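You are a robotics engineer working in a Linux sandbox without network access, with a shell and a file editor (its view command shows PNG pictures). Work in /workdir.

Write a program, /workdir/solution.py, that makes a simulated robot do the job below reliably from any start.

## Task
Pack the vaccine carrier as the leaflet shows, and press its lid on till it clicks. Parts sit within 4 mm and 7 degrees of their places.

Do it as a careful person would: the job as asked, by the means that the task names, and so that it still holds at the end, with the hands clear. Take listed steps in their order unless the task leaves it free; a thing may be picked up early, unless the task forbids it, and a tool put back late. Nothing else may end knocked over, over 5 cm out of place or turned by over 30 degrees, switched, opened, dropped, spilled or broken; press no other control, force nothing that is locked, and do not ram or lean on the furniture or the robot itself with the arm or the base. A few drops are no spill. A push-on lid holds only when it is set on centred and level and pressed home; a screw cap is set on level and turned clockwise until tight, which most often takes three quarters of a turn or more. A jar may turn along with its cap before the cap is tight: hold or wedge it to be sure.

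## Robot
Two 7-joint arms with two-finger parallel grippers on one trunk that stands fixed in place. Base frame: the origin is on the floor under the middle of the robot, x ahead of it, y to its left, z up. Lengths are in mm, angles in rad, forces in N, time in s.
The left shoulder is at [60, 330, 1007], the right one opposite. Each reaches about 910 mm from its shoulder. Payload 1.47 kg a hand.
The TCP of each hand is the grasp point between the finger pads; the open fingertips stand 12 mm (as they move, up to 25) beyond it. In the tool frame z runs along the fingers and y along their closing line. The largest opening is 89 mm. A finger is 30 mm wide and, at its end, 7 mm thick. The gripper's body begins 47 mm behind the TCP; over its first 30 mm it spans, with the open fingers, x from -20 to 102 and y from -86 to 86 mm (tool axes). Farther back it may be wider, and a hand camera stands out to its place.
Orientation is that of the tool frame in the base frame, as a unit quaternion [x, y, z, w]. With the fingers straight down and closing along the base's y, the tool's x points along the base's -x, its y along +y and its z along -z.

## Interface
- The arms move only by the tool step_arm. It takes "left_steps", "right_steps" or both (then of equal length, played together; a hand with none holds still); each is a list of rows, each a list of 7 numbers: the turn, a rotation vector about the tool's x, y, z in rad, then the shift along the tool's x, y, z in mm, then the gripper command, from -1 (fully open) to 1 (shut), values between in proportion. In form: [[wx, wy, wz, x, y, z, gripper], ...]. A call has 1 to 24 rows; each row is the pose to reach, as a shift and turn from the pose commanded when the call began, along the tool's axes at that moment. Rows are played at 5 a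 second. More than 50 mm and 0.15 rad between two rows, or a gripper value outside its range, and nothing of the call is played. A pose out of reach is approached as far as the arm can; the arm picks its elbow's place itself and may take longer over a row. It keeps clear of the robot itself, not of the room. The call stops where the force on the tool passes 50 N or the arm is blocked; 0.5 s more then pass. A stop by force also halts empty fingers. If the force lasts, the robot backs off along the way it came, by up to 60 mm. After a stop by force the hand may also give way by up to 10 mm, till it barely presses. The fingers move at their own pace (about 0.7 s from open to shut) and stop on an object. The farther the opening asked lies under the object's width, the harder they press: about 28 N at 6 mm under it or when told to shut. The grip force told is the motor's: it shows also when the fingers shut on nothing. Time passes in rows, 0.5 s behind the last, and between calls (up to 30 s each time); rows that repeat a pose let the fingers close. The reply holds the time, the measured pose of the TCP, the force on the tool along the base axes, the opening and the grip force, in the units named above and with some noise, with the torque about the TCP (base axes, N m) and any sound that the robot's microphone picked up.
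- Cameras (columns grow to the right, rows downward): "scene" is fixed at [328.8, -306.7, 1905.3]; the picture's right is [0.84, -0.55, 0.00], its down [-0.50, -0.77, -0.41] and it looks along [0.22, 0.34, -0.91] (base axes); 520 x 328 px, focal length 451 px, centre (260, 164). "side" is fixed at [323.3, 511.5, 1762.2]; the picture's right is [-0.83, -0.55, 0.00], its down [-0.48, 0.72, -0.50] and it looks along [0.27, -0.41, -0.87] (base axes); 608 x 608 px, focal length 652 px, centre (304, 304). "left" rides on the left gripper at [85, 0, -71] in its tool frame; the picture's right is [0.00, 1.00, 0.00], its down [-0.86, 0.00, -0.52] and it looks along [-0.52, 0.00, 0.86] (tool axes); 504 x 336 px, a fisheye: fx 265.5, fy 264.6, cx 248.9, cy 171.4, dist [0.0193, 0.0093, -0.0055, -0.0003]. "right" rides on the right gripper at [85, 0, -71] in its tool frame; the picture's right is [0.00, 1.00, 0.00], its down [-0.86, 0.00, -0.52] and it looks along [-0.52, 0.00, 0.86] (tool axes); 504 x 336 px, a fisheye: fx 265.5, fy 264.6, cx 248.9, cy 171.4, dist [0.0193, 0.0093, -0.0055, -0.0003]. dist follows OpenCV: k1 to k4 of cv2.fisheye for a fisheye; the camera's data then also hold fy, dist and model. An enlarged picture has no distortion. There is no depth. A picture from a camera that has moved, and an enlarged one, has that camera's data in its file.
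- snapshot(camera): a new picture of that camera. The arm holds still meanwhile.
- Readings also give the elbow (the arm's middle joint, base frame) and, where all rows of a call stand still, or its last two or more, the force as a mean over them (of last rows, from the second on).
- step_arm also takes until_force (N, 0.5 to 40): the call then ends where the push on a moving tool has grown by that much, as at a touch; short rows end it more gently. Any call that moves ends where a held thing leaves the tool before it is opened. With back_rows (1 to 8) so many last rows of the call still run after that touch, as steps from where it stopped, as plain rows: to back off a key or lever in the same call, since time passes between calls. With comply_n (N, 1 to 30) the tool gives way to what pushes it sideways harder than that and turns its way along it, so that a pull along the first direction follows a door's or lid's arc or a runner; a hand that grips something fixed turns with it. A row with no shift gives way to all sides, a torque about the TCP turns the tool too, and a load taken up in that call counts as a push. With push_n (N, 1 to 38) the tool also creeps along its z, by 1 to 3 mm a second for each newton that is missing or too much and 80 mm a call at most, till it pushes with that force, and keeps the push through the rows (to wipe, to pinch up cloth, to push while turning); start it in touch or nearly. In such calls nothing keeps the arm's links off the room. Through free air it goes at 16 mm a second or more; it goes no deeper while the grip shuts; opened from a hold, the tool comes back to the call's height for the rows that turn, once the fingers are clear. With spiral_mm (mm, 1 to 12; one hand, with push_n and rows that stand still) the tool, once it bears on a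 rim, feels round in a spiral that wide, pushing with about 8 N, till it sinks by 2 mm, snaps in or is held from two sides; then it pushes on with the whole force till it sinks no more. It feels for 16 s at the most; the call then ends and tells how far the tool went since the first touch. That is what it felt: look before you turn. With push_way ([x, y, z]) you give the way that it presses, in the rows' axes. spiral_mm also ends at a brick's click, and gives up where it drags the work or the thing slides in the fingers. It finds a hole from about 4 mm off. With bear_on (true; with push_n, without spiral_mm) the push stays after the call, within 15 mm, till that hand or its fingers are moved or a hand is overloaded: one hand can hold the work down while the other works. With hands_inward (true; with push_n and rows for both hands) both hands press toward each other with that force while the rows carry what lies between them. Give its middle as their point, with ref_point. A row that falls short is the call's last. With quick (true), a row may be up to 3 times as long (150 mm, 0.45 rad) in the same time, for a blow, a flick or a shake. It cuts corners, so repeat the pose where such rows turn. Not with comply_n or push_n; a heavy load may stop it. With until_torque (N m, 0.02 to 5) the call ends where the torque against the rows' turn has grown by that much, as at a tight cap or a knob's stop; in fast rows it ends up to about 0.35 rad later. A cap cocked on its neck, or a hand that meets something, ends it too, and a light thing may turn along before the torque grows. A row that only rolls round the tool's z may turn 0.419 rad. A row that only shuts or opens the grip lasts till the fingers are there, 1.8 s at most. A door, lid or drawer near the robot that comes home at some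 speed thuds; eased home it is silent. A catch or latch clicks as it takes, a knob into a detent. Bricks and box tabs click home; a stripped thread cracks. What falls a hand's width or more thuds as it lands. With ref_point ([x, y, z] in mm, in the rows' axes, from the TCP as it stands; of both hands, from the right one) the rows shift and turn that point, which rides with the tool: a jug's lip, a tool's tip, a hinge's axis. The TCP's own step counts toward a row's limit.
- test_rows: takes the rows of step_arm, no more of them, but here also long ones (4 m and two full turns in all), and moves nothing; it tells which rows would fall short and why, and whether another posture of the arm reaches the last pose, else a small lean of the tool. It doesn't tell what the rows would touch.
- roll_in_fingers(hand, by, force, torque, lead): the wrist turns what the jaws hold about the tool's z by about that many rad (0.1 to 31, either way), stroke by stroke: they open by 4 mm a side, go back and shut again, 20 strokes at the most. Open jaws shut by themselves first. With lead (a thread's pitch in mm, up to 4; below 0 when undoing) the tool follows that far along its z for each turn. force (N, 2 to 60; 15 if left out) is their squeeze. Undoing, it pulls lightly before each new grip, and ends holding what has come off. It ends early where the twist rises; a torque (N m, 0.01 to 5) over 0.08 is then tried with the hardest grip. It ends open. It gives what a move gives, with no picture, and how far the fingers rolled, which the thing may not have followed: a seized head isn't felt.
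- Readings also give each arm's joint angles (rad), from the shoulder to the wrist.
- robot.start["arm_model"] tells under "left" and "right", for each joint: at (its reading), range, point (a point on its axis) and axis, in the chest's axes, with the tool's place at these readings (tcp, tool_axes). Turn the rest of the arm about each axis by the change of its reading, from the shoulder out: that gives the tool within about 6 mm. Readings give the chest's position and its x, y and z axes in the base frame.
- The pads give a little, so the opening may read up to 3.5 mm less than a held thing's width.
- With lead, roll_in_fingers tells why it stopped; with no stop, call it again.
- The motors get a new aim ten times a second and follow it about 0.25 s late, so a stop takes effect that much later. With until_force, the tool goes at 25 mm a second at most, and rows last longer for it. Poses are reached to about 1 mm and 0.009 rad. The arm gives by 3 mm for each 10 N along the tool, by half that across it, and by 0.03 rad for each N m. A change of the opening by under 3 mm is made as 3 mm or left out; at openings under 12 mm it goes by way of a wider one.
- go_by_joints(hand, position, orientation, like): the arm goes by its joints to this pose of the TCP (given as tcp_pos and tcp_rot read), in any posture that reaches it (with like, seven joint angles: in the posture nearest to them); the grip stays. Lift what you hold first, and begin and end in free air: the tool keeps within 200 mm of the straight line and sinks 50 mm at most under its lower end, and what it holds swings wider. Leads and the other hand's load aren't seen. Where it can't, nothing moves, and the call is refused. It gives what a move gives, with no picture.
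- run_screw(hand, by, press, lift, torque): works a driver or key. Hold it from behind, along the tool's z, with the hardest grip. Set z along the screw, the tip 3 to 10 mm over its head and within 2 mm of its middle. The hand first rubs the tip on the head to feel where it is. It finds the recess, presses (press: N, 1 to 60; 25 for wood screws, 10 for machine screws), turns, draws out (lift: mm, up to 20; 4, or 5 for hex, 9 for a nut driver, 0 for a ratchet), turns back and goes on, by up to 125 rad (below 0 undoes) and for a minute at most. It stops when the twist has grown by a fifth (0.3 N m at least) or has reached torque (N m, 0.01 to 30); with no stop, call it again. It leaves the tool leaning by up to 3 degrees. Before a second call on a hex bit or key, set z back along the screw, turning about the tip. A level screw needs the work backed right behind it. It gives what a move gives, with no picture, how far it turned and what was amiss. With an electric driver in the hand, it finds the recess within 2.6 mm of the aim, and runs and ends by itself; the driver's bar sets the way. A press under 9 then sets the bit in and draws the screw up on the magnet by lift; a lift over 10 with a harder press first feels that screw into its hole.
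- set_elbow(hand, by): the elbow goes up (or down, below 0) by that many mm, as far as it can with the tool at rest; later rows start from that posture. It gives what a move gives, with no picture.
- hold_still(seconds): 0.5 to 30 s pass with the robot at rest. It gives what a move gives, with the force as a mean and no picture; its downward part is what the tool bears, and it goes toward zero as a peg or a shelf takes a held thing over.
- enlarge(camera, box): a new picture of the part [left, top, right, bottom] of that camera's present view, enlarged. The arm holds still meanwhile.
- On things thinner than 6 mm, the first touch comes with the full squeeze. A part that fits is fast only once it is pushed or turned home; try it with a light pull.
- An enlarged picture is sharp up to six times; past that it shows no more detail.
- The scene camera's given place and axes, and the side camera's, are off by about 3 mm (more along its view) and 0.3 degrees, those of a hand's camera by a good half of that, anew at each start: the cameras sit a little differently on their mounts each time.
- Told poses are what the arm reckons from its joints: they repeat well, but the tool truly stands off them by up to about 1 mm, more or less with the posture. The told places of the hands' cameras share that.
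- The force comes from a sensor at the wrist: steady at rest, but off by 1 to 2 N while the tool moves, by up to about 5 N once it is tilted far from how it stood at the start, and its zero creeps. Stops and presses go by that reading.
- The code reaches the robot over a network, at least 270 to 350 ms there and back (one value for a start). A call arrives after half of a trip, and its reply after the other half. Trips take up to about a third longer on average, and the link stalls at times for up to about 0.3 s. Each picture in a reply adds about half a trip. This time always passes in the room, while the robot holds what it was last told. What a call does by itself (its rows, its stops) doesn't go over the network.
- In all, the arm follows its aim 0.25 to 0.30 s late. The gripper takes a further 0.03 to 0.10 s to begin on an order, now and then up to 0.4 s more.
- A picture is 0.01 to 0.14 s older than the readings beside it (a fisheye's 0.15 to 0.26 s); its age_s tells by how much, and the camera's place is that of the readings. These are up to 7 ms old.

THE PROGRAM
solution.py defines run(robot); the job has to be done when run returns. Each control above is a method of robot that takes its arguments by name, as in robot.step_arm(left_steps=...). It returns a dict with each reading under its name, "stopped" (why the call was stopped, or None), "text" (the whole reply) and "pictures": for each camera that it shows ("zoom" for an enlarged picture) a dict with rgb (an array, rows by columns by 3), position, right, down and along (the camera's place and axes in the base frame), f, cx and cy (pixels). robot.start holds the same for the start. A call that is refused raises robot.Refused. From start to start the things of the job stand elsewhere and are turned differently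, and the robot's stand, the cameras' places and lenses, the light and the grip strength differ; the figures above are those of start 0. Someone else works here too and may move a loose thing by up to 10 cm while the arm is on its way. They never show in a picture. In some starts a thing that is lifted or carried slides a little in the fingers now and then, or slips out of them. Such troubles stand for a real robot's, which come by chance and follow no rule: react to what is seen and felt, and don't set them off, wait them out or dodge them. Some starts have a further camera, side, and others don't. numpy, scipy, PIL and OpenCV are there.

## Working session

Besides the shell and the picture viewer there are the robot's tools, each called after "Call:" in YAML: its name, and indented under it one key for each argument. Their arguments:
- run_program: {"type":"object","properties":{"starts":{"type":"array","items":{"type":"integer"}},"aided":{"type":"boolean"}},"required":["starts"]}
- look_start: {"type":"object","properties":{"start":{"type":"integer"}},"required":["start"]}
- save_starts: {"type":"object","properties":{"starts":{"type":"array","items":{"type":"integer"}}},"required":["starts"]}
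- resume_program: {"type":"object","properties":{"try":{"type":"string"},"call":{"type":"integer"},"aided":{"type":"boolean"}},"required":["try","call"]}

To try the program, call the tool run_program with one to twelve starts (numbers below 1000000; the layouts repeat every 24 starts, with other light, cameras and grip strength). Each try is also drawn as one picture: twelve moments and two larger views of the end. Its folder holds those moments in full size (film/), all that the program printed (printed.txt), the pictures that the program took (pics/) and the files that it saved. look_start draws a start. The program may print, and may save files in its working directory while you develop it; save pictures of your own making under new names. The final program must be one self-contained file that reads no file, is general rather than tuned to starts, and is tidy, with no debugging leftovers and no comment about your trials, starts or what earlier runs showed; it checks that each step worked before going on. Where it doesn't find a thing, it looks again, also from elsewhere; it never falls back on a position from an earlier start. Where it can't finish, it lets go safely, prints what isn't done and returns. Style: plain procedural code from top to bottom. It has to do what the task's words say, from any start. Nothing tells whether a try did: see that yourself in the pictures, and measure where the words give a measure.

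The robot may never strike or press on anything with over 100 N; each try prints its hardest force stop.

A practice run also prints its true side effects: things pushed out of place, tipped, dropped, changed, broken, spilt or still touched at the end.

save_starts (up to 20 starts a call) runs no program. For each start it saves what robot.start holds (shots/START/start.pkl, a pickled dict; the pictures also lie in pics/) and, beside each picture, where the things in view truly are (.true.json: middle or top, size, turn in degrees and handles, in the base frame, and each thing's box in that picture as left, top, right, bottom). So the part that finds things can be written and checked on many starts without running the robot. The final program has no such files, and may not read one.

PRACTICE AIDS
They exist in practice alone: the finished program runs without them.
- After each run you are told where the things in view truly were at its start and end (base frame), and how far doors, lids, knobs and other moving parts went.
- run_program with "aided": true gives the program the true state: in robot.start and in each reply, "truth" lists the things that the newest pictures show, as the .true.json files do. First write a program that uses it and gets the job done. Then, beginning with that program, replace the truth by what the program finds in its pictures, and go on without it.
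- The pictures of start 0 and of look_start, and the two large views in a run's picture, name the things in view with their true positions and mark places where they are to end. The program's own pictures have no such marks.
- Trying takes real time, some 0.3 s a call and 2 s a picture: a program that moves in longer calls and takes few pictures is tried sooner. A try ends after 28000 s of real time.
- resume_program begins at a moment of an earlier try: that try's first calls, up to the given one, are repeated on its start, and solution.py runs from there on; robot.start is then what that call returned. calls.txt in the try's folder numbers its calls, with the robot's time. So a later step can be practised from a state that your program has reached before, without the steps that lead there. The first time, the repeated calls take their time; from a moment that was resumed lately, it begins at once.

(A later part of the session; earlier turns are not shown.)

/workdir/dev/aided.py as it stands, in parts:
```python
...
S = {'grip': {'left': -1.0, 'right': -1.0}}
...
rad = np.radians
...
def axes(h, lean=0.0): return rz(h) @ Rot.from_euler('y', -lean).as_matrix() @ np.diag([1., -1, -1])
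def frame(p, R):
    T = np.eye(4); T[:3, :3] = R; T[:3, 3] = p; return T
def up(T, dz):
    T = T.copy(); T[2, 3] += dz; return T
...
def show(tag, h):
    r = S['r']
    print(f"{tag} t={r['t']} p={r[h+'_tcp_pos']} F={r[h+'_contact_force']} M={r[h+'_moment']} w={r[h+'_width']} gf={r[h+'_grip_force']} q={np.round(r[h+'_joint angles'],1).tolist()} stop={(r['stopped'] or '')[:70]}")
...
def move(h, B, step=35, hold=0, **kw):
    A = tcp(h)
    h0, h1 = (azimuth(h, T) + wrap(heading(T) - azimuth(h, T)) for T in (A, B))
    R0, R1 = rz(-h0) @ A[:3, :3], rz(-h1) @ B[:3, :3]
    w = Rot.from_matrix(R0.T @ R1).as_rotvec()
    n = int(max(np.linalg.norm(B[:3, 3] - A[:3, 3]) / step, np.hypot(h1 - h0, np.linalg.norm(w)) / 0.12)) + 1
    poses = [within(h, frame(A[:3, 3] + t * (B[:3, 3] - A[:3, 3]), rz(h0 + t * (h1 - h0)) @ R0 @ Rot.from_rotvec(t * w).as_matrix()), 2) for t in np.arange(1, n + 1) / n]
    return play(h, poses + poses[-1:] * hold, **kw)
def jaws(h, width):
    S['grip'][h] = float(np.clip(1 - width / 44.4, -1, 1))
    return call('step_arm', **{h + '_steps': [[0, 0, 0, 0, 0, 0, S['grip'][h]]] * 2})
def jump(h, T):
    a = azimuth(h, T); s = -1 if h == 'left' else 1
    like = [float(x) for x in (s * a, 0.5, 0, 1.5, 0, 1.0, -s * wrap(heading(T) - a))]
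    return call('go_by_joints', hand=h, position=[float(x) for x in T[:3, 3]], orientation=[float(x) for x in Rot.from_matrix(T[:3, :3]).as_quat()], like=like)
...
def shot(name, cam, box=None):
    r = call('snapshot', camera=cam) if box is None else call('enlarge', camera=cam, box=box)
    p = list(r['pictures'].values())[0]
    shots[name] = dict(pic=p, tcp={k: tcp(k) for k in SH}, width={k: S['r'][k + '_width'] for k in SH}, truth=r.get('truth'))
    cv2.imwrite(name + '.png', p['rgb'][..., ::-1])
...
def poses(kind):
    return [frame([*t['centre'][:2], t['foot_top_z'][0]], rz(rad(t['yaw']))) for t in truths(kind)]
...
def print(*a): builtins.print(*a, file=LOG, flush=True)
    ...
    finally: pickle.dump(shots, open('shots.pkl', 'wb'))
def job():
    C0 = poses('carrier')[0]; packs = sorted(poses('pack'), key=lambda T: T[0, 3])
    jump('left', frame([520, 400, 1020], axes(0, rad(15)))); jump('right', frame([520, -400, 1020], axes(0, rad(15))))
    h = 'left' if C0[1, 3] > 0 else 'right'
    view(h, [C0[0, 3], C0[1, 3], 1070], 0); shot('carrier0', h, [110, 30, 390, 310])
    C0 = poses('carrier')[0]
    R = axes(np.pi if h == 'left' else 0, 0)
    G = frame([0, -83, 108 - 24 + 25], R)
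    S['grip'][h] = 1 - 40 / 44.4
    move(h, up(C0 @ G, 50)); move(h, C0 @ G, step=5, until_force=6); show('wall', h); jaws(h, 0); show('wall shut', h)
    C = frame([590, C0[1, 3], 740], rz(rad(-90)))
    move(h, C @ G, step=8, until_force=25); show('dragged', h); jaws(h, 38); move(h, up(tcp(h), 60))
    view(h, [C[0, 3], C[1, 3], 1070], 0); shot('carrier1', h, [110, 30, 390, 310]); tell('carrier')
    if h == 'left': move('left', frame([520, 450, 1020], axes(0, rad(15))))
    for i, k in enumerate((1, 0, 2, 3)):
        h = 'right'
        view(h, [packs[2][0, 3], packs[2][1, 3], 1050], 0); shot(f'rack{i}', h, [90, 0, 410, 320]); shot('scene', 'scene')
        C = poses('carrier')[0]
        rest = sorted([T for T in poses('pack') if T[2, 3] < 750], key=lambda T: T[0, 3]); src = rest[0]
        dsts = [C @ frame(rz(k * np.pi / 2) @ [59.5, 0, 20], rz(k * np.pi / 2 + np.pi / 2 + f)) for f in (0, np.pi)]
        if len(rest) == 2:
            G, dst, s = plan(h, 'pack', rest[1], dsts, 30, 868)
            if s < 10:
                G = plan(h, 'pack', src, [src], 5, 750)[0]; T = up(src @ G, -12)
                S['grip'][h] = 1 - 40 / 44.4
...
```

Call:
run_program:
  starts: [0,1,2,3,5,6,7,8,9,10,11]
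  aided: true

```text
start 0: the program ran to its end; ended at 362 s after 212 calls; force stops 0; side effects: none; picture: runs/006_start0/film.png
truly, at the start (base frame, mm): vaccine carrier middle [674.0, 57.0, 794.0], turned -117.0 degrees; ice pack middle [594.0, -188.0, 797.0], turned -89.0 degrees; ice pack middle [650.0, -187.0, 797.0], turned -89.0 degrees; ice pack middle [706.0, -187.0, 797.0], turned -89.0 degrees; ice pack middle [762.0, -186.0, 797.0], turned -89.0 degrees; vial holder middle [596.0, 428.0, 774.0], turned -92.0 degrees; temperature logger middle [593.0, 352.0, 771.0], turned -92.0 degrees; foam pad middle [590.0, 270.0, 756.0], turned -92.0 degrees; carrier lid middle [758.0, 342.0, 776.0], turned -92.0 degrees; green t-shirt middle [647.0, -413.0, 792.0], its own corners (two of the hem, then the upper outer ends) [[757.0, -388.0, 795.0], [754.0, -464.0, 789.0], [675.0, -480.0, 791.0], [678.0, -351.0, 792.0]], the middle of its top edge [759.0, -411.0, 791.0], 28% lying open; white kit tray middle [698.0, 344.0, 744.0], turned -92.0 degrees; folded green t-shirt middle [666.0, -410.0, 771.0], turned -89.0 degrees; folded green t-shirt middle [665.0, -419.0, 750.0], turned -91.0 degrees
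truly, at the end (base frame, mm): vaccine carrier middle [543.0, 20.0, 794.0], turned -93.0 degrees; ice pack middle [603.0, 16.0, 812.0], turned -93.0 degrees; ice pack middle [539.0, -39.0, 812.0], turned 176.0 degrees; ice pack middle [546.0, 80.0, 812.0], turned 177.0 degrees; ice pack middle [483.0, 23.0, 812.0], turned -93.0 degrees; vial holder middle [543.0, 20.0, 790.0], turned -93.0 degrees; temperature logger middle [543.0, 20.0, 809.0], turned -123.0 degrees; foam pad middle [543.0, 19.0, 852.0], turned -93.0 degrees; carrier lid middle [543.0, 20.0, 872.0], turned -93.0 degrees; green t-shirt middle [647.0, -413.0, 792.0], its own corners (two of the hem, then the upper outer ends) [[757.0, -388.0, 795.0], [754.0, -464.0, 789.0], [675.0, -480.0, 791.0], [678.0, -351.0, 792.0]], the middle of its top edge [759.0, -411.0, 791.0], 28% lying open; folded green t-shirt middle [666.0, -410.0, 771.0], turned -89.0 degrees; folded green t-shirt middle [665.0, -419.0, 750.0], turned -91.0 degrees; white kit tray middle [698.0, 344.0, 744.0], turned -92.0 degrees; ice pack rack middle [678.0, -187.0, 755.0], turned -89.0 degrees

start 1: the program ran to its end; ended at 374 s after 220 calls; force stops 0; side effects: none; picture: runs/006_start1/film.png
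truly, at the start (base frame, mm): vaccine carrier middle [692.0, -8.0, 794.0], turned -88.0 degrees; ice pack middle [614.0, -239.0, 797.0], turned -74.0 degrees; ice pack middle [668.0, -223.0, 797.0], turned -74.0 degrees; ice pack middle [722.0, -208.0, 797.0], turned -74.0 degrees; ice pack middle [775.0, -192.0, 797.0], turned -74.0 degrees; vial holder middle [601.0, 389.0, 774.0], turned -88.0 degrees; temperature logger middle [639.0, 306.0, 771.0], turned -9.0 degrees; foam pad middle [606.0, 231.0, 756.0], turned -88.0 degrees; carrier lid middle [768.0, 315.0, 776.0], turned -88.0 degrees; white kit tray middle [708.0, 313.0, 744.0], turned -88.0 degrees
truly, at the end (base frame, mm): vaccine carrier middle [592.0, -11.0, 794.0], turned -90.0 degrees; ice pack middle [652.0, -11.0, 812.0], turned 91.0 degrees; ice pack middle [592.0, -71.0, 812.0], turned 0.0 degrees; ice pack middle [592.0, 49.0, 812.0], turned 0.0 degrees; ice pack middle [532.0, -12.0, 812.0], turned 90.0 degrees; vial holder middle [591.0, -13.0, 790.0], turned -90.0 degrees; temperature logger middle [591.0, -13.0, 809.0], turned -30.0 degrees; foam pad middle [592.0, -12.0, 852.0], turned -90.0 degrees; carrier lid middle [592.0, -11.0, 872.0], turned -90.0 degrees; green t-shirt middle [647.0, -463.0, 792.0], its own corners (two of the hem, then the upper outer ends) [[758.0, -438.0, 795.0], [754.0, -514.0, 789.0], [675.0, -530.0, 791.0], [678.0, -401.0, 792.0]], the middle of its top edge [759.0, -461.0, 791.0], 28% lying open; folded green t-shirt middle [666.0, -460.0, 771.0], turned -89.0 degrees; folded green t-shirt middle [665.0, -468.0, 750.0], turned -91.0 degrees; white kit tray middle [708.0, 313.0, 744.0], turned -88.0 degrees; ice pack rack middle [664.0, -225.0,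 755.0], turned -74.0 degrees

start 2: the program ran to its end; ended at 366 s after 212 calls; force stops 0; side effects: none; picture: runs/006_start2/film.png
truly, at the start (base frame, mm): vaccine carrier middle [672.0, -22.0, 794.0], turned -87.0 degrees; ice pack middle [610.0, -219.0, 797.0], turned -117.0 degrees; ice pack middle [660.0, -244.0, 797.0], turned -117.0 degrees; ice pack middle [709.0, -270.0, 797.0], turned -117.0 degrees; ice pack middle [759.0, -295.0, 797.0], turned -117.0 degrees; vial holder middle [605.0, 328.0, 774.0], turned -88.0 degrees; temperature logger middle [608.0, 252.0, 771.0], turned -88.0 degrees; foam pad middle [611.0, 170.0, 756.0], turned -88.0 degrees; carrier lid middle [773.0, 254.0, 776.0], turned -88.0 degrees
truly, at the end (base frame, mm): vaccine carrier middle [592.0, -22.0, 794.0], turned -90.0 degrees; ice pack middle [651.0, -22.0, 812.0], turned -90.0 degrees; ice pack middle [591.0, -82.0, 812.0], turned 180.0 degrees; ice pack middle [593.0, 37.0, 812.0], turned 180.0 degrees; ice pack middle [532.0, -23.0, 812.0], turned -90.0 degrees; vial holder middle [593.0, -23.0, 790.0], turned -90.0 degrees; temperature logger middle [593.0, -23.0, 809.0], turned -106.0 degrees; foam pad middle [591.0, -23.0, 852.0], turned -90.0 degrees; carrier lid middle [592.0, -22.0, 872.0], turned -90.0 degrees; green t-shirt middle [647.0, -513.0, 792.0], its own corners (two of the hem, then the upper outer ends) [[757.0, -488.0, 795.0], [754.0, -564.0, 789.0], [675.0, -580.0, 791.0], [678.0, -451.0, 792.0]], the middle of its top edge [759.0, -511.0, 791.0], 28% lying open; folded green t-shirt middle [666.0, -510.0, 771.0], turned -89.0 degrees; folded green t-shirt middle [665.0, -519.0, 750.0], turned -91.0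 degrees; ice pack rack middle [684.0, -257.0, 755.0], turned -117.0 degrees; white kit tray middle [713.0, 252.0, 744.0], turned -88.0 degrees

start 3: the program ran to its end; ended at 56 s after 28 calls; force stops 0; side effects: none; picture: runs/006_start3/film.png
truly, at the start (base frame, mm): vaccine carrier middle [703.0, -156.0, 794.0], turned -91.0 degrees; ice pack middle [596.0, -349.0, 797.0], turned -84.0 degrees; ice pack middle [651.0, -343.0, 797.0], turned -84.0 degrees; ice pack middle [707.0, -337.0, 797.0], turned -84.0 degrees; ice pack middle [763.0, -332.0, 797.0], turned -84.0 degrees; vial holder middle [577.0, 189.0, 774.0], turned -85.0 degrees; temperature logger middle [605.0, 111.0, 771.0], turned -24.0 degrees; foam pad middle [590.0, 32.0, 756.0], turned -85.0 degrees; carrier lid middle [748.0, 123.0, 776.0], turned -85.0 degrees
truly, at the end (base frame, mm): vaccine carrier middle [591.0, -157.0, 794.0], turned -90.0 degrees; ice pack middle [595.0, -349.0, 797.0], turned -83.0 degrees; ice pack middle [651.0, -343.0, 797.0], turned -84.0 degrees; ice pack middle [707.0, -337.0, 797.0], turned -84.0 degrees; ice pack middle [763.0, -332.0, 797.0], turned -84.0 degrees; vial holder middle [577.0, 189.0, 774.0], turned -85.0 degrees; temperature logger middle [605.0, 111.0, 771.0], turned -24.0 degrees; foam pad middle [590.0, 32.0, 756.0], turned -85.0 degrees; carrier lid middle [748.0, 123.0, 776.0], turned -85.0 degrees; ice pack rack middle [679.0, -340.0, 755.0], turned -84.0 degrees; carrier leaflet middle [987.0, -120.0, 873.0], turned -88.0 degrees; white kit tray middle [688.0, 118.0, 744.0], turned -85.0 degrees

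start 5: the program ran to its end; ended at 372 s after 221 calls; force stops 0; side effects: none; picture: runs/006_start5/film.png
truly, at the start (base frame, mm): vaccine carrier middle [661.0, 27.0, 794.0], turned -96.0 degrees; ice pack middle [595.0, -224.0, 797.0], turned -72.0 degrees; ice pack middle [648.0, -207.0, 797.0], turned -72.0 degrees; ice pack middle [702.0, -190.0, 797.0], turned -72.0 degrees; ice pack middle [755.0, -172.0, 797.0], turned -72.0 degrees; vial holder middle [572.0, 374.0, 774.0], turned -80.0 degrees; temperature logger middle [618.0, 306.0, 771.0], turned 102.0 degrees; foam pad middle [599.0, 219.0, 756.0], turned -80.0 degrees; carrier lid middle [748.0, 324.0, 776.0], turned -80.0 degrees; ice pack rack middle [675.0, -198.0, 755.0], turned -72.0 degrees
truly, at the end (base frame, mm): vaccine carrier middle [592.0, 27.0, 794.0], turned -90.0 degrees; ice pack middle [651.0, 26.0, 812.0], turned 90.0 degrees; ice pack middle [592.0, -32.0, 812.0], turned 0.0 degrees; ice pack middle [591.0, 87.0, 812.0], turned 0.0 degrees; ice pack middle [532.0, 27.0, 812.0], turned 90.0 degrees; vial holder middle [592.0, 28.0, 790.0], turned -91.0 degrees; temperature logger middle [592.0, 27.0, 809.0], turned 70.0 degrees; foam pad middle [593.0, 27.0, 852.0], turned -90.0 degrees; carrier lid middle [592.0, 27.0, 872.0], turned -90.0 degrees; green t-shirt middle [647.0, -463.0, 792.0], its own corners (two of the hem, then the upper outer ends) [[757.0, -438.0, 795.0], [754.0, -514.0, 789.0], [675.0, -530.0, 791.0], [678.0, -401.0, 792.0]], the middle of its top edge [759.0, -461.0, 791.0], 28% lying open; folded green t-shirt middle [666.0, -460.0, 771.0], turned -89.0 degrees; folded green t-shirt middle [665.0, -469.0, 750.0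], turned -91.0 degrees; white kit tray middle [689.0, 314.0, 744.0], turned -80.0 degrees; ice pack rack middle [645.0, -208.0, 755.0], turned -72.0 degrees

start 6: the program ran to its end; ended at 377 s after 220 calls; force stops 0; side effects: none; picture: runs/006_start6/film.png
truly, at the start (base frame, mm): vaccine carrier middle [716.0, 80.0, 794.0], turned -81.0 degrees; ice pack middle [601.0, -185.0, 797.0], turned -85.0 degrees; ice pack middle [657.0, -180.0, 797.0], turned -85.0 degrees; ice pack middle [712.0, -176.0, 797.0], turned -85.0 degrees; ice pack middle [768.0, -172.0, 797.0], turned -85.0 degrees; vial holder middle [593.0, 435.0, 774.0], turned -91.0 degrees; temperature logger middle [633.0, 358.0, 771.0], turned 56.0 degrees; foam pad middle [590.0, 277.0, 756.0], turned -91.0 degrees; carrier lid middle [757.0, 352.0, 776.0], turned -91.0 degrees; white kit tray middle [697.0, 353.0, 744.0], turned -91.0 degrees; green t-shirt middle [647.0, -413.0, 792.0], its own corners (two of the hem, then the upper outer ends) [[757.0, -388.0, 795.0], [754.0, -464.0, 789.0], [675.0, -480.0, 791.0], [678.0, -351.0, 792.0]], the middle of its top edge [759.0, -411.0, 791.0], 28% lying open
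truly, at the end (base frame, mm): vaccine carrier middle [593.0, 79.0, 794.0], turned -90.0 degrees; ice pack middle [653.0, 81.0, 812.0], turned -90.0 degrees; ice pack middle [593.0, 19.0, 812.0], turned -179.0 degrees; ice pack middle [595.0, 139.0, 812.0], turned 180.0 degrees; ice pack middle [533.0, 80.0, 812.0], turned -90.0 degrees; vial holder middle [595.0, 80.0, 790.0], turned -91.0 degrees; temperature logger middle [595.0, 79.0, 809.0], turned 30.0 degrees; foam pad middle [595.0, 81.0, 852.0], turned -89.0 degrees; carrier lid middle [593.0, 79.0, 872.0], turned -90.0 degrees; green t-shirt middle [647.0, -413.0, 792.0], its own corners (two of the hem, then the upper outer ends) [[757.0, -388.0, 795.0], [754.0, -464.0, 789.0], [675.0, -480.0, 791.0], [678.0, -351.0, 792.0]], the middle of its top edge [759.0, -411.0, 791.0], 28% lying open; folded green t-shirt middle [666.0, -410.0, 771.0], turned -89.0 degrees; folded green t-shirt middle [665.0, -419.0, 750.0], turned -91.0 degrees; white kit tray middle [697.0, 353.0, 744.0], turned -91.0 degrees; ice pack rack middle [652.0, -181.0, 755.0], turned -85.0 degrees

start 7: the program ran to its end; ended at 57 s after 27 calls; force stops 0; side effects: none; picture: runs/006_start7/film.png
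truly, at the start (base frame, mm): vaccine carrier middle [661.0, -120.0, 794.0], turned -99.0 degrees; ice pack middle [601.0, -395.0, 797.0], turned -83.0 degrees; ice pack middle [657.0, -389.0, 797.0], turned -83.0 degrees; ice pack middle [712.0, -382.0, 797.0], turned -83.0 degrees; ice pack middle [768.0, -375.0, 797.0], turned -83.0 degrees; vial holder middle [585.0, 227.0, 774.0], turned -89.0 degrees; temperature logger middle [630.0, 146.0, 771.0], turned -123.0 degrees; foam pad middle [588.0, 69.0, 756.0], turned -89.0 degrees; carrier lid middle [752.0, 150.0, 776.0], turned -89.0 degrees; ice pack rack middle [684.0, -385.0, 755.0], turned -83.0 degrees; green t-shirt middle [647.0, -613.0, 792.0], its own corners (two of the hem, then the upper outer ends) [[757.0, -588.0, 795.0], [754.0, -664.0, 789.0], [675.0, -680.0, 791.0], [678.0, -551.0, 792.0]], the middle of its top edge [759.0, -611.0, 791.0], 28% lying open
truly, at the end (base frame, mm): vaccine carrier middle [592.0, -122.0, 794.0], turned -90.0 degrees; ice pack middle [659.0, -281.0, 754.0], turned -15.0 degrees; ice pack middle [664.0, -452.0, 797.0], turned -87.0 degrees; ice pack middle [713.0, -382.0, 797.0], turned -84.0 degrees; ice pack middle [768.0, -375.0, 797.0], turned -83.0 degrees; vial holder middle [585.0, 227.0, 774.0], turned -89.0 degrees; temperature logger middle [630.0, 146.0, 771.0], turned -123.0 degrees; foam pad middle [588.0, 69.0, 756.0], turned -89.0 degrees; carrier lid middle [752.0, 150.0, 776.0], turned -89.0 degrees; ice pack rack middle [685.0, -386.0, 755.0], turned -83.0 degrees; carrier leaflet middle [987.0, -194.0, 873.0], turned -94.0 degrees; white kit tray middle [692.0, 149.0, 744.0], turned -89.0 degrees

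start 8: the program ran to its end; ended at 382 s after 221 calls; force stops 0; side effects: none; picture: runs/006_start8/film.png
truly, at the start (base frame, mm): vaccine carrier middle [726.0, 85.0, 794.0], turned -98.0 degrees; ice pack middle [618.0, -108.0, 797.0], turned -96.0 degrees; ice pack middle [674.0, -114.0, 797.0], turned -96.0 degrees; ice pack middle [730.0, -119.0, 797.0], turned -96.0 degrees; ice pack middle [785.0, -125.0, 797.0], turned -96.0 degrees; vial holder middle [590.0, 425.0, 774.0], turned -90.0 degrees; temperature logger middle [613.0, 357.0, 771.0], turned -7.0 degrees; foam pad middle [590.0, 267.0, 756.0], turned -90.0 degrees; carrier lid middle [755.0, 345.0, 776.0], turned -90.0 degrees; green t-shirt middle [647.0, -413.0, 792.0], its own corners (two of the hem, then the upper outer ends) [[757.0, -388.0, 795.0], [754.0, -464.0, 789.0], [675.0, -480.0, 791.0], [678.0, -351.0, 792.0]], the middle of its top edge [759.0, -411.0, 791.0], 28% lying open; folded green t-shirt middle [666.0, -410.0, 771.0], turned -89.0 degrees
truly, at the end (base frame, mm): vaccine carrier middle [593.0, 83.0, 794.0], turned -90.0 degrees; ice pack middle [654.0, 82.0, 812.0], turned -91.0 degrees; ice pack middle [595.0, 23.0, 812.0], turned 180.0 degrees; ice pack middle [594.0, 141.0, 812.0], turned -180.0 degrees; ice pack middle [533.0, 84.0, 812.0], turned -90.0 degrees; vial holder middle [594.0, 84.0, 790.0], turned -90.0 degrees; temperature logger middle [594.0, 85.0, 809.0], turned -41.0 degrees; foam pad middle [594.0, 84.0, 852.0], turned -90.0 degrees; carrier lid middle [593.0, 83.0, 872.0], turned -90.0 degrees; green t-shirt middle [647.0, -413.0, 792.0], its own corners (two of the hem, then the upper outer ends) [[757.0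, -388.0, 795.0], [754.0, -464.0, 789.0], [675.0, -480.0, 791.0], [678.0, -351.0, 792.0]], the middle of its top edge [759.0, -411.0, 791.0], 28% lying open; folded green t-shirt middle [666.0, -410.0, 771.0], turned -89.0 degrees; folded green t-shirt middle [665.0, -419.0, 750.0], turned -91.0 degrees; white kit tray middle [695.0, 345.0, 744.0], turned -90.0 degrees

start 9: the program ran to its end; ended at 375 s after 211 calls; force stops 0; side effects: none; picture: runs/006_start9/film.png
truly, at the start (base frame, mm): vaccine carrier middle [686.0, -64.0, 794.0], turned -92.0 degrees; ice pack middle [600.0, -257.0, 797.0], turned -93.0 degrees; ice pack middle [656.0, -260.0, 797.0], turned -93.0 degrees; ice pack middle [712.0, -263.0, 797.0], turned -93.0 degrees; ice pack middle [768.0, -266.0, 797.0], turned -93.0 degrees; vial holder middle [614.0, 328.0, 774.0], turned -95.0 degrees; temperature logger middle [608.0, 252.0, 771.0], turned -95.0 degrees; foam pad middle [601.0, 170.0, 756.0], turned -95.0 degrees; carrier lid middle [772.0, 234.0, 776.0], turned -95.0 degrees; white kit tray middle [712.0, 239.0, 744.0], turned -95.0 degrees
truly, at the end (base frame, mm): vaccine carrier middle [594.0, -64.0, 794.0], turned -90.0 degrees; ice pack middle [654.0, -65.0, 812.0], turned -91.0 degrees; ice pack middle [595.0, -123.0, 812.0], turned 180.0 degrees; ice pack middle [594.0, -4.0, 812.0], turned -180.0 degrees; ice pack middle [534.0, -65.0, 812.0], turned -90.0 degrees; vial holder middle [594.0, -65.0, 790.0], turned -90.0 degrees; temperature logger middle [594.0, -66.0, 809.0], turned -121.0 degrees; foam pad middle [595.0, -64.0, 852.0], turned -90.0 degrees; carrier lid middle [594.0, -64.0, 872.0], turned -90.0 degrees;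 green t-shirt middle [647.0, -513.0, 792.0], its own corners (two of the hem, then the upper outer ends) [[758.0, -488.0, 795.0], [754.0, -564.0, 789.0], [675.0, -580.0, 791.0], [678.0, -451.0, 792.0]], the middle of its top edge [759.0, -511.0, 791.0], 28% lying open; folded green t-shirt middle [666.0, -510.0, 771.0], turned -89.0 degrees; folded green t-shirt middle [665.0, -518.0, 750.0], turned -91.0 degrees; ice pack rack middle [684.0, -262.0, 755.0], turned -93.0 degrees; white kit tray middle [712.0, 239.0, 744.0], turned -95.0 degrees

start 10: the program ran to its end; ended at 357 s after 201 calls; force stops 0; side effects: none; picture: runs/006_start10/film.png
truly, at the start (base frame, mm): vaccine carrier middle [715.0, 91.0, 794.0], turned -90.0 degrees; ice pack middle [616.0, -137.0, 797.0], turned -117.0 degrees; ice pack middle [666.0, -162.0, 797.0], turned -117.0 degrees; ice pack middle [716.0, -187.0, 797.0], turned -117.0 degrees; ice pack middle [766.0, -212.0, 797.0], turned -117.0 degrees; vial holder middle [596.0, 424.0, 774.0], turned -88.0 degrees; temperature logger middle [584.0, 338.0, 771.0], turned -148.0 degrees; foam pad middle [601.0, 267.0, 756.0], turned -88.0 degrees; carrier lid middle [764.0, 350.0, 776.0], turned -88.0 degrees; green t-shirt middle [647.0, -413.0, 792.0], its own corners (two of the hem, then the upper outer ends) [[757.0, -388.0, 795.0], [754.0, -464.0, 789.0], [675.0, -480.0, 791.0], [678.0, -351.0, 792.0]], the middle of its top edge [759.0, -411.0, 791.0], 28% lying open; folded green t-shirt middle [666.0, -410.0, 771.0], turned -89.0 degrees; folded green t-shirt middle [665.0, -419.0, 750.0], turned -91.0 degrees; white kit tray middle [704.0, 348.0, 744.0], turned -88.0 degrees
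truly, at the end (base frame, mm): vaccine carrier middle [591.0, 93.0, 794.0], turned -90.0 degrees; ice pack middle [651.0, 94.0, 812.0], turned -89.0 degrees; ice pack middle [592.0, 34.0, 812.0], turned 180.0 degrees; ice pack middle [592.0, 153.0, 812.0], turned -180.0 degrees; ice pack middle [530.0, 94.0, 812.0], turned -90.0 degrees; vial holder middle [591.0, 91.0, 790.0], turned -90.0 degrees; temperature logger middle [591.0, 91.0, 809.0], turned 179.0 degrees; foam pad middle [591.0, 92.0, 852.0], turned -90.0 degrees; carrier lid middle [668.0, 354.0, 776.0], turned -89.0 degrees; green t-shirt middle [647.0, -413.0, 792.0], its own corners (two of the hem, then the upper outer ends) [[757.0, -388.0, 795.0], [754.0, -464.0, 789.0], [675.0, -480.0, 791.0], [678.0, -351.0, 792.0]], the middle of its top edge [759.0, -411.0, 791.0], 28% lying open; folded green t-shirt middle [666.0, -410.0, 771.0], turned -89.0 degrees; folded green t-shirt middle [665.0, -419.0, 750.0], turned -91.0 degrees; white kit tray middle [704.0, 348.0, 744.0], turned -88.0 degrees; ice pack rack middle [691.0, -174.0, 755.0], turned -117.0 degrees; carrier leaflet middle [993.0, 145.0, 873.0], turned -90.0 degrees

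start 11: the program ran to its end; ended at 349 s after 211 calls; force stops 0; side effects: none; picture: runs/006_start11/film.png
truly, at the start (base frame, mm): vaccine carrier middle [657.0, -33.0, 794.0], turned -102.0 degrees; ice pack middle [603.0, -236.0, 797.0], turned -103.0 degrees; ice pack middle [658.0, -249.0, 797.0], turned -103.0 degrees; ice pack middle [712.0, -261.0, 797.0], turned -103.0 degrees; ice pack middle [767.0, -274.0, 797.0], turned -103.0 degrees; vial holder middle [587.0, 334.0, 774.0], turned -86.0 degrees; temperature logger middle [610.0, 254.0, 771.0], turned 48.0 degrees; foam pad middle [597.0, 176.0, 756.0], turned -86.0 degrees; carrier lid middle [757.0, 264.0, 776.0], turned -86.0 degrees; ice pack rack middle [685.0, -255.0, 755.0], turned -103.0 degrees
truly, at the end (base frame, mm): vaccine carrier middle [592.0, -33.0, 794.0], turned -90.0 degrees; ice pack middle [651.0, -35.0, 812.0], turned -90.0 degrees; ice pack middle [593.0, -95.0, 812.0], turned 180.0 degrees; ice pack middle [593.0, 27.0, 812.0], turned 180.0 degrees; ice pack middle [533.0, -34.0, 812.0], turned -90.0 degrees; vial holder middle [594.0, -34.0, 790.0], turned -91.0 degrees; temperature logger middle [594.0, -35.0, 809.0], turned 29.0 degrees; foam pad middle [593.0, -34.0, 852.0], turned -90.0 degrees; carrier lid middle [592.0, -33.0, 872.0], turned -90.0 degrees; green t-shirt middle [647.0, -513.0, 792.0], its own corners (two of the hem, then the upper outer ends) [[757.0, -488.0, 795.0], [754.0, -564.0, 789.0], [675.0, -580.0, 791.0], [678.0, -451.0, 792.0]], the middle of its top edge [759.0, -511.0, 791.0], 28% lying open; folded green t-shirt middle [666.0, -510.0, 771.0], turned -89.0 degrees; folded green t-shirt middle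 [665.0, -519.0, 750.0], turned -91.0 degrees; ice pack rack middle [684.0, -255.0, 755.0], turned -103.0 degrees; white kit tray middle [697.0, 260.0, 744.0], turned -86.0 degrees
```

```bash
cd /workdir; cat > /tmp/ev.py <<'EOF'
import re,sys,glob
for d in sorted(glob.glob('runs/006_*'), key=lambda s:int(s.split('start')[1])):
    print('==',d); last=None
    for l in open(d+'/log.txt'):
        l=l.strip()
        if l.startswith('plan'): last=None
        m=re.match(r'HELD (\d+) (\S+) (.*) rel \[(.*)\] yaw (\S+) tilt (\S+) gf (\S+)',l)
        if m:
            rel=[float(x) for x in m[4].split()]; cur=(m[3],rel,float(m[5]),float(m[6]))
            if 'carrier' in m[3] and 'lid' not in m[3] or 'rack' in m[3]: continue
            if abs(rel[0])>40 or abs(rel[1])>15: continue
            if float(m[7])<15 or cur[3]>1 or abs(cur[2])>1 and cur[0] in('ice pack','foam pad','carrier lid') or last and last[0]==cur[0] and max(abs(a-b) for a,b in zip(rel,last[1]))>2: print('  ',l[:130], '<-', last and last[1:])
            last=cur
        elif re.match('MOVED|STOPPED|HEARD|LOST|REPLAN',l) and not ('carrier' in l and 'by 1' in l and 0): print('  ',l[:170])
EOF
python /tmp/ev.py
```

```text
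== runs/006_start0
   MOVED 5 14.3 vaccine carrier by 78 to [597.  46. 794.] -117.0 0 tcps [599.7, 95.3, 899.4] [520.1, -400.2, 1020.0]
   HELD 26 57.1 ice pack rel [  0.  -0. -59.] yaw 0 tilt 0 gf 27.9 w 22.0 z 1002.1 <- ([-0.0, -0.0, -55.0], 0.0, 1.0)
   MOVED 58 113.4 ice pack by 7 to [538. -38. 812.] 176.0 0 tcps [520.0, 449.9, 1020.1] [538.8, -38.7, 873.1]
   MOVED 82 154.4 ice pack by 7 to [545.  81. 812.] 177.0 0 tcps [520.0, 449.9, 1020.1] [544.7, 79.3, 873.0]
   MOVED 106 199.0 ice pack by 6 to [482.  24. 812.] -93.0 0 tcps [520.0, 449.9, 1020.1] [481.7, 10.0, 876.9]
   HELD 199 339.1 carrier lid rel [ -0.   0. -42.] yaw 0 tilt 0 gf 27.5 w 22.0 z 962.7 <- ([-0.0, -0.0, -37.0], 0.0, 0.0)
   HEARD 207 snap
== runs/006_start1
   MOVED 33 69.4 ice pack by 7 to [652. -10. 812.] 90.0 0 tcps [520.1, 399.9, 1020.0] [650.6, -8.9, 873.3]
   MOVED 57 110.1 ice pack by 5 to [591. -69. 812.] -1.0 0 tcps [520.1, 399.9, 1020.0] [591.1, -68.5, 873.7]
   MOVED 90 162.9 ice pack by 6 to [592.  51. 812.] 0.0 0 tcps [520.1, 400.0, 1020.0] [590.9, 51.5, 873.4]
   MOVED 114 205.1 ice pack by 5 to [532. -11. 812.] 90.0 0 tcps [520.1, 399.9, 1020.0] [531.2, -9.3, 873.4]
   HEARD 215 snap
== runs/006_start2
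   MOVED 33 67.3 ice pack by 6 to [650. -21. 812.] -90.0 0 tcps [519.8, 400.1, 1019.8] [650.9, -21.7, 873.2]
   HELD 48 90.1 ice pack rel [ -1.   0. -65.] yaw 0 tilt 0 gf 28.0 w 22.1 z 1000.1 <- ([-1.0, 0.0, -60.0], 0.0, 0.0)
   HELD 72 131.4 ice pack rel [  1.  -0. -63.] yaw 0 tilt 0 gf 27.5 w 22.1 z 1001.6 <- ([1.0, 0.0, -56.0], 0.0, 0.0)
   HELD 105 195.1 ice pack rel [  2.   0. -63.] yaw 0 tilt 0 gf 28.4 w 22.1 z 874.7 <- ([2.0, 0.0, -56.0], 0.0, 1.0)
   HEARD 207 snap
== runs/006_start3
   MOVED 24 46.7 ice pack by 31 to [ 595. -349.  797.] -83.0 0 tcps [520.2, 399.7, 1019.8] [596.2, -349.4, 955.3]
   STOPPED 24 stopped in row 4 (right hand): the held thing left the tool; the commanded pose is now the measured one
   LOST pack
== runs/006_start5
   MOVED 34 72.7 ice pack by 6 to [650.  27. 812.] 90.0 0 tcps [520.8, 450.5, 1018.4] [650.9, 23.9, 876.2]
   MOVED 58 113.2 ice pack by 8 to [591. -31. 812.] 0.0 0 tcps [520.8, 450.5, 1018.4] [591.4, -31.9, 873.3]
   MOVED 91 169.3 ice pack by 6 to [590.  88. 812.] 0.0 0 tcps [520.8, 450.5, 1018.4] [589.0, 87.6, 874.8]
   HELD 107 198.3 ice pack rel [ -0.  -0. -61.] yaw 0 tilt 1 gf 28.2 w 21.9 z 1003.5 <- ([-1.0, -1.0, -54.0], 0.0, 1.0)
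   HELD 133 238.4 vial holder rel [ -0.  -0. -40.] yaw 4 tilt 0 gf 28.0 w 27.9 z 963.2 <- ([-0.0, 0.0, -37.0], 1.0, 1.0)
   MOVED 141 251.9 vial holder by 77 to [591.  29. 790.] -91.0 0 tcps [591.7, 27.8, 906.8] [520.7, -449.9, 1020.0]
   HELD 189 320.5 foam pad rel [  1.  -0. -32.] yaw 0 tilt 0 gf 28.4 w 12.9 z 886.7 <- ([1.0, 0.0, -26.0], -1.0, 1.0)
   HEARD 216 snap
== runs/006_start6
   HELD 25 54.7 ice pack rel [  9.  -0. -65.] yaw 0 tilt 0 gf 27.8 w 22.1 z 1005.6 <- ([9.0, 0.0, -59.0], 0.0, 0.0)
   MOVED 58 115.6 ice pack by 7 to [593.  20. 812.] -180.0 0 tcps [521.5, 449.9, 1019.2] [591.9, 20.7, 873.1]
   HELD 69 135.9 ice pack rel [  0.  -0. -47.] yaw 0 tilt 0 gf 28.3 w 22.1 z 844.4 <- ([-0.0, -0.0, -42.0], 0.0, 1.0)
   MOVED 91 172.3 ice pack by 5 to [594. 140. 812.] 180.0 0 tcps [521.5, 449.9, 1019.2] [585.6, 140.5, 875.9]
   MOVED 115 213.7 ice pack by 5 to [532.  81. 812.] -90.0 0 tcps [521.5, 449.9, 1019.2] [532.2, 81.4, 873.1]
   MOVED 140 251.7 vial holder by 78 to [593.  80. 790.] -91.0 0 tcps [592.0, 81.4, 906.7] [520.4, -449.4, 1019.2]
   MOVED 151 265.3 carrier lid by 30 to [760. 382. 776.] -91.0 0 tcps [633.5, 358.0, 835.6] [520.4, -449.5, 1019.2]
   HELD 180 307.8 foam pad rel [  1.   1. -25.] yaw 0 tilt 1 gf 1.3 w 15.7 z 788.0 <- None
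   HEARD 215 snap
== runs/006_start7
   MOVED 25 55.0 ice pack by 109 to [ 657. -287.  758.] -10.0 89 tcps [520.0, 399.7, 1020.1] [640.4, -182.1, 1003.4]
   MOVED 25 55.0 ice pack by 56 to [ 663. -445.  797.] -87.0 1 tcps [520.0, 399.7, 1020.1] [640.4, -182.1, 1003.4]
   STOPPED 25 stopped in row 21 (right hand): the held thing left the tool; the commanded pose is now the measured one
   LOST pack
   MOVED 27 57.3 ice pack by 7 to [ 659. -281.  754.] -15.0 88 tcps [520.0, 399.7, 1020.1] [640.4, -182.2, 1003.3]
   MOVED 27 57.3 ice pack by 7 to [ 664. -452.  797.] -87.0 7 tcps [520.0, 399.7, 1020.1] [640.4, -182.2, 1003.3]
== runs/006_start8
   MOVED 34 72.4 ice pack by 6 to [653.  83. 812.] -91.0 0 tcps [518.5, 449.7, 1019.9] [652.2, 74.5, 876.7]
   MOVED 58 114.9 ice pack by 6 to [593.  24. 812.] 180.0 0 tcps [518.5, 449.7, 1019.9] [592.6, 23.7, 873.2]
   MOVED 91 171.0 ice pack by 6 to [593. 142. 812.] -179.0 0 tcps [518.5, 449.7, 1019.9] [586.0, 142.5, 876.2]
   MOVED 115 214.5 ice pack by 6 to [532.  85. 812.] -90.0 0 tcps [518.5, 449.7, 1019.9] [532.9, 75.5, 877.0]
   HEARD 216 snap
== runs/006_start9
   MOVED 33 70.6 ice pack by 5 to [653. -65. 812.] -91.0 0 tcps [519.8, 399.8, 1019.6] [652.6, -64.1, 872.5]
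   MOVED 57 114.1 ice pack by 6 to [ 594. -123.  812.] 180.0 0 tcps [519.8, 399.8, 1019.6] [593.1, -123.6, 872.9]
   MOVED 81 157.7 ice pack by 5 to [594.  -4. 812.] 180.0 0 tcps [519.7, 399.8, 1019.6] [592.3, -4.3, 872.8]
   MOVED 105 200.1 ice pack by 5 to [533. -64. 812.] -90.0 0 tcps [519.8, 399.8, 1019.6] [533.2, -74.8, 876.7]
   HEARD 206 snap
== runs/006_start10
   MOVED 34 75.6 ice pack by 7 to [651.  94. 812.] -89.0 0 tcps [519.9, 450.3, 1018.7] [650.1, 83.9, 876.9]
   MOVED 58 117.7 ice pack by 5 to [592.  34. 812.] -180.0 0 tcps [519.9, 450.3, 1018.7] [591.1, 33.3, 873.5]
   MOVED 82 162.7 ice pack by 6 to [592. 153. 812.] -180.0 0 tcps [519.9, 450.3, 1018.7] [584.1, 152.3, 876.2]
   MOVED 106 206.5 ice pack by 6 to [530.  94. 812.] -90.0 0 tcps [519.9, 450.3, 1018.7] [530.5, 89.3, 875.3]
   MOVED 193 342.7 carrier lid by 96 to [668. 354. 776.] -89.0 0 tcps [764.7, 349.9, 836.1] [520.7, -450.2, 1021.8]
   LOST lid
== runs/006_start11
   MOVED 33 65.1 ice pack by 6 to [650. -33. 812.] -90.0 0 tcps [519.8, 399.5, 1019.8] [650.1, -32.5, 873.7]
   MOVED 57 105.8 ice pack by 8 to [591. -93. 812.] 180.0 0 tcps [519.8, 399.6, 1019.8] [591.1, -91.5, 873.7]
   MOVED 81 145.0 ice pack by 7 to [591.  29. 812.] 180.0 0 tcps [519.8, 399.5, 1019.8] [591.1, 27.6, 873.9]
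   MOVED 105 184.8 ice pack by 6 to [531. -33. 812.] -90.0 0 tcps [519.8, 399.6, 1019.8] [531.3, -36.3, 876.0]
   HEARD 206 snap
```

```bash
cd /workdir
python - <<'EOF'
s=open('dev/aided.py').read()
s=s[:s.index("def job():")]+'''
def job():
    C0 = poses('carrier')[0]; packs = sorted(poses('pack'), key=lambda T: T[0, 3])
    jump('right', frame([520, -400, 1020], axes(0, rad(15))))
    h = 'right'
    for i in range(2):
        src = packs[i]; R = axes(np.pi, 0)
        T = src @ frame([0, 0, 104 - 45 + 25], R)
        S['grip'][h] = 1 - 40 / 44.4
        move(h, up(T, 100)); move(h, T, step=8, until_force=6); jaws(h, 0); show('shut', h)
        for k in range(1, 6):
            move(h, up(T, 25 * k), step=13); show('up', h)
        for k in range(1, 11):
            P = up(T, 125); P[1, 3] += 20 * (k if k < 6 else 10 - k); move(h, P, step=13); show('side', h)
        if S['r']['right_width'] < 5: shot('s', 'scene'); return
        move(h, T, step=8, until_force=6); jaws(h, 40); move(h, up(T, 100))
'''
open('solution.py','w').write(s)
EOF
```

```text
(no output)
```

Call:
run_program:
  starts: [3,7]
  aided: true

```text
start 3: the program ran to its end; ended at 75 s after 43 calls; force stops 0; side effects: none; picture: runs/007_start3/film.png
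truly, at the start (base frame, mm): vaccine carrier middle [703.0, -156.0, 794.0], turned -91.0 degrees; ice pack middle [596.0, -349.0, 797.0], turned -84.0 degrees; ice pack middle [651.0, -343.0, 797.0], turned -84.0 degrees; ice pack middle [707.0, -337.0, 797.0], turned -84.0 degrees; ice pack middle [763.0, -332.0, 797.0], turned -84.0 degrees; vial holder middle [577.0, 189.0, 774.0], turned -85.0 degrees; temperature logger middle [605.0, 111.0, 771.0], turned -24.0 degrees; foam pad middle [590.0, 32.0, 756.0], turned -85.0 degrees; carrier lid middle [748.0, 123.0, 776.0], turned -85.0 degrees
truly, at the end (base frame, mm): vaccine carrier middle [708.0, -122.0, 794.0], turned -95.0 degrees; ice pack middle [596.0, -348.0, 797.0], turned -84.0 degrees; ice pack middle [651.0, -340.0, 797.0], turned -84.0 degrees; ice pack middle [707.0, -337.0, 797.0], turned -84.0 degrees; ice pack middle [762.0, -332.0, 797.0], turned -84.0 degrees; vial holder middle [578.0, 192.0, 774.0], turned -86.0 degrees; temperature logger middle [605.0, 114.0, 771.0], turned -25.0 degrees; foam pad middle [590.0, 35.0, 756.0], turned -86.0 degrees; carrier lid middle [748.0, 125.0, 776.0], turned -86.0 degrees; ice pack rack middle [679.0, -340.0, 755.0], turned -84.0 degrees; green t-shirt middle [647.0, -613.0, 792.0], its own corners (two of the hem, then the upper outer ends) [[757.0, -588.0, 795.0], [754.0, -664.0, 789.0], [675.0, -680.0, 791.0], [678.0, -551.0, 792.0]], the middle of its top edge [759.0, -611.0, 791.0], 28% lying open; folded green t-shirt middle [666.0, -610.0, 771.0], turned -89.0 degrees; folded green t-shirt middle [665.0, -619.0, 750.0], turned -91.0 degrees; carrier leaflet middle [987.0, -120.0, 873.0], turned -88.0 degrees

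start 7: the program ran to its end; ended at 85 s after 43 calls; force stops 0; side effects: none; picture: runs/007_start7/film.png
truly, at the start (base frame, mm): vaccine carrier middle [661.0, -120.0, 794.0], turned -99.0 degrees; ice pack middle [601.0, -395.0, 797.0], turned -83.0 degrees; ice pack middle [657.0, -389.0, 797.0], turned -83.0 degrees; ice pack middle [712.0, -382.0, 797.0], turned -83.0 degrees; ice pack middle [768.0, -375.0, 797.0], turned -83.0 degrees; vial holder middle [585.0, 227.0, 774.0], turned -89.0 degrees; temperature logger middle [630.0, 146.0, 771.0], turned -123.0 degrees; foam pad middle [588.0, 69.0, 756.0], turned -89.0 degrees; carrier lid middle [752.0, 150.0, 776.0], turned -89.0 degrees; ice pack rack middle [684.0, -385.0, 755.0], turned -83.0 degrees; green t-shirt middle [647.0, -613.0, 792.0], its own corners (two of the hem, then the upper outer ends) [[757.0, -588.0, 795.0], [754.0, -664.0, 789.0], [675.0, -680.0, 791.0], [678.0, -551.0, 792.0]], the middle of its top edge [759.0, -611.0, 791.0], 28% lying open
truly, at the end (base frame, mm): vaccine carrier middle [661.0, -120.0, 794.0], turned -99.0 degrees; ice pack middle [600.0, -395.0, 797.0], turned -83.0 degrees; ice pack middle [656.0, -390.0, 797.0], turned -83.0 degrees; ice pack middle [712.0, -382.0, 797.0], turned -83.0 degrees; ice pack middle [768.0, -375.0, 797.0], turned -83.0 degrees; vial holder middle [585.0, 227.0, 774.0], turned -89.0 degrees; temperature logger middle [630.0, 146.0, 771.0], turned -123.0 degrees; foam pad middle [588.0, 69.0, 756.0], turned -89.0 degrees; carrier lid middle [752.0, 150.0, 776.0], turned -89.0 degrees; ice pack rack middle [684.0, -385.0, 755.0], turned -83.0 degrees; green t-shirt middle [647.0, -613.0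, 792.0], its own corners (two of the hem, then the upper outer ends) [[757.0, -588.0, 795.0], [754.0, -664.0, 789.0], [675.0, -680.0, 791.0], [678.0, -551.0, 792.0]], the middle of its top edge [759.0, -611.0, 791.0], 28% lying open; folded green t-shirt middle [666.0, -610.0, 771.0], turned -89.0 degrees; folded green t-shirt middle [665.0, -619.0, 750.0], turned -91.0 degrees; carrier leaflet middle [987.0, -194.0, 873.0], turned -94.0 degrees
```

```bash
cd /workdir; for s in 3 7; do echo == $s; grep -v '^up\|^side' runs/007_start$s/log.txt | cut -c1-150 | head -24; done
```

```text
== 3
shut t=13.9 p=[596.0, -349.5, 830.0] F=[-0.1, -0.4, 0.4] M=[-0.01, -0.03, 0.0] w=22.1 gf=28.0 q=[-0.0, 0.4, 0.0, 1.9, 0.0, 0.8, -1.7] stop=
      HELD 5 15.1 ice pack rel [  1.   0. -33.] yaw 0 tilt 0 gf 27.9 w 22.1 z 853.2
      HELD 6 16.3 ice pack rel [  1.   0. -32.] yaw 0 tilt 0 gf 27.5 w 22.1 z 879.5
      HELD 7 17.5 ice pack rel [  0.   1. -33.] yaw 0 tilt 1 gf 27.8 w 22.1 z 904.0
      HELD 8 18.7 ice pack rel [  1.   1. -33.] yaw 0 tilt 0 gf 28.1 w 22.1 z 928.9
      HELD 9 19.9 ice pack rel [  1.   0. -33.] yaw 0 tilt 0 gf 28.1 w 22.1 z 953.9
      HELD 10 21.1 ice pack rel [  1.   0. -33.] yaw 0 tilt 0 gf 27.9 w 22.1 z 954.1
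      HELD 11 22.3 ice pack rel [  1.   1. -34.] yaw 0 tilt 1 gf 27.8 w 22.1 z 953.5
      HELD 12 23.5 ice pack rel [  2.  -0. -33.] yaw 0 tilt 1 gf 28.2 w 22.1 z 954.7
      HELD 13 24.7 ice pack rel [  1.   0. -32.] yaw 0 tilt 1 gf 28.0 w 22.1 z 953.5
      HELD 14 25.9 ice pack rel [  1.   0. -33.] yaw 0 tilt 0 gf 28.0 w 22.1 z 954.1
      HELD 15 27.1 ice pack rel [  0.   0. -33.] yaw 0 tilt 1 gf 27.6 w 22.1 z 953.9
      HELD 16 28.3 ice pack rel [  1.   0. -33.] yaw 0 tilt 1 gf 28.1 w 22.1 z 953.7
      HELD 17 29.5 ice pack rel [  1.  -0. -33.] yaw 0 tilt 0 gf 27.9 w 22.1 z 954.4
      HELD 18 30.7 ice pack rel [  1.   0. -33.] yaw 0 tilt 0 gf 27.4 w 22.1 z 953.6
      HELD 19 31.9 ice pack rel [  1.   0. -32.] yaw 0 tilt 0 gf 27.5 w 22.1 z 954.1
      HELD 20 37.9 ice pack rel [  1.   0. -37.] yaw 0 tilt 0 gf 28.1 w 22.1 z 833.9
shut t=48.5 p=[650.9, -342.9, 829.8] F=[-0.5, 0.3, 0.5] M=[0.0, -0.1, -0.01] w=22.1 gf=28.1 q=[-0.1, 0.6, 0.0, 1.7, -0.0, 0.9, -1.7] stop=
      HELD 27 51.1 ice pack rel [  1.   1. -58.] yaw 0 tilt 0 gf 27.4 w 22.1 z 878.0
      HELD 28 52.5 ice pack rel [  1.   1. -58.] yaw 0 tilt 0 gf 27.9 w 22.1 z 904.2
      HELD 29 53.7 ice pack rel [  1.   0. -58.] yaw 0 tilt 0 gf 28.1 w 22.1 z 928.6
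      HELD 30 54.9 ice pack rel [  1.  -0. -58.] yaw 0 tilt 0 gf 27.5 w 22.1 z 954.8
      HELD 31 56.1 ice pack rel [  1.   1. -64.] yaw 0 tilt 1 gf 27.5 w 22.1 z 952.7
      HELD 32 57.3 ice pack rel [  1.  -0. -64.] yaw 0 tilt 1 gf 28.2 w 22.1 z 955.0
== 7
shut t=15.1 p=[601.2, -395.2, 828.8] F=[0.1, -0.3, 0.3] M=[0.01, -0.02, -0.01] w=22.1 gf=23.4 q=[-0.2, 0.4, 0.0, 1.9, -0.0, 0.8, -1.8] stop=
      HELD 5 16.4 ice pack rel [ -0.   0. -32.] yaw 0 tilt 0 gf 22.3 w 22.1 z 854.2
      HELD 6 17.8 ice pack rel [ -1.  -0. -32.] yaw 0 tilt 0 gf 22.8 w 22.1 z 878.5
      HELD 7 19.1 ice pack rel [  0.   0. -32.] yaw 0 tilt 0 gf 23.1 w 22.1 z 904.4
      HELD 8 20.5 ice pack rel [  0.   0. -32.] yaw 0 tilt 1 gf 22.9 w 22.1 z 928.5
      HELD 9 21.9 ice pack rel [ -0.  -0. -32.] yaw 1 tilt 0 gf 22.9 w 22.1 z 953.9
      HELD 10 23.3 ice pack rel [  0.   0. -32.] yaw 0 tilt 1 gf 23.1 w 22.1 z 953.9
      HELD 11 24.6 ice pack rel [ -1.  -0. -32.] yaw 0 tilt 0 gf 23.4 w 22.1 z 953.7
      HELD 12 26.1 ice pack rel [ -1.  -0. -32.] yaw 0 tilt 0 gf 22.9 w 22.1 z 954.9
      HELD 13 27.4 ice pack rel [  0.  -0. -32.] yaw 0 tilt 0 gf 22.6 w 22.1 z 953.8
      HELD 14 28.8 ice pack rel [ -1.  -0. -32.] yaw 0 tilt 0 gf 23.0 w 22.1 z 953.5
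      HELD 15 30.1 ice pack rel [  0.   0. -32.] yaw 0 tilt 0 gf 22.9 w 22.1 z 954.2
      HELD 16 31.5 ice pack rel [ -1.   0. -32.] yaw 0 tilt 0 gf 22.7 w 22.1 z 953.8
      HELD 17 32.9 ice pack rel [  0.  -0. -32.] yaw 0 tilt 0 gf 23.1 w 22.1 z 953.7
      HELD 18 34.3 ice pack rel [ -0.   0. -32.] yaw 0 tilt 0 gf 23.3 w 22.1 z 955.1
      HELD 19 35.6 ice pack rel [ -0.   0. -32.] yaw 0 tilt 0 gf 22.7 w 22.1 z 953.3
      HELD 20 41.5 ice pack rel [ -1.   0. -32.] yaw 0 tilt 0 gf 23.2 w 22.1 z 829.3
shut t=54.3 p=[656.6, -389.5, 829.1] F=[0.2, 0.2, 0.6] M=[-0.05, -0.01, 0.03] w=22.1 gf=22.7 q=[-0.1, 0.6, 0.0, 1.6, -0.0, 0.9, -1.8] stop=
      HELD 26 56.4 ice pack rel [ -0.   0. -58.] yaw 0 tilt 0 gf 23.5 w 22.1 z 855.3
      HELD 27 58.6 ice pack rel [ -0.   1. -58.] yaw 0 tilt 1 gf 22.6 w 22.1 z 877.9
      HELD 28 60.1 ice pack rel [ -1.   1. -58.] yaw 0 tilt 1 gf 23.0 w 22.1 z 904.0
      HELD 29 61.6 ice pack rel [  0.  -0. -58.] yaw 0 tilt 0 gf 23.1 w 22.1 z 929.1
      HELD 30 63.0 ice pack rel [ -0.   0. -58.] yaw 0 tilt 1 gf 22.8 w 22.1 z 954.1
      HELD 31 64.4 ice pack rel [  0.   1. -58.] yaw 0 tilt 0 gf 23.0 w 22.1 z 953.3
```

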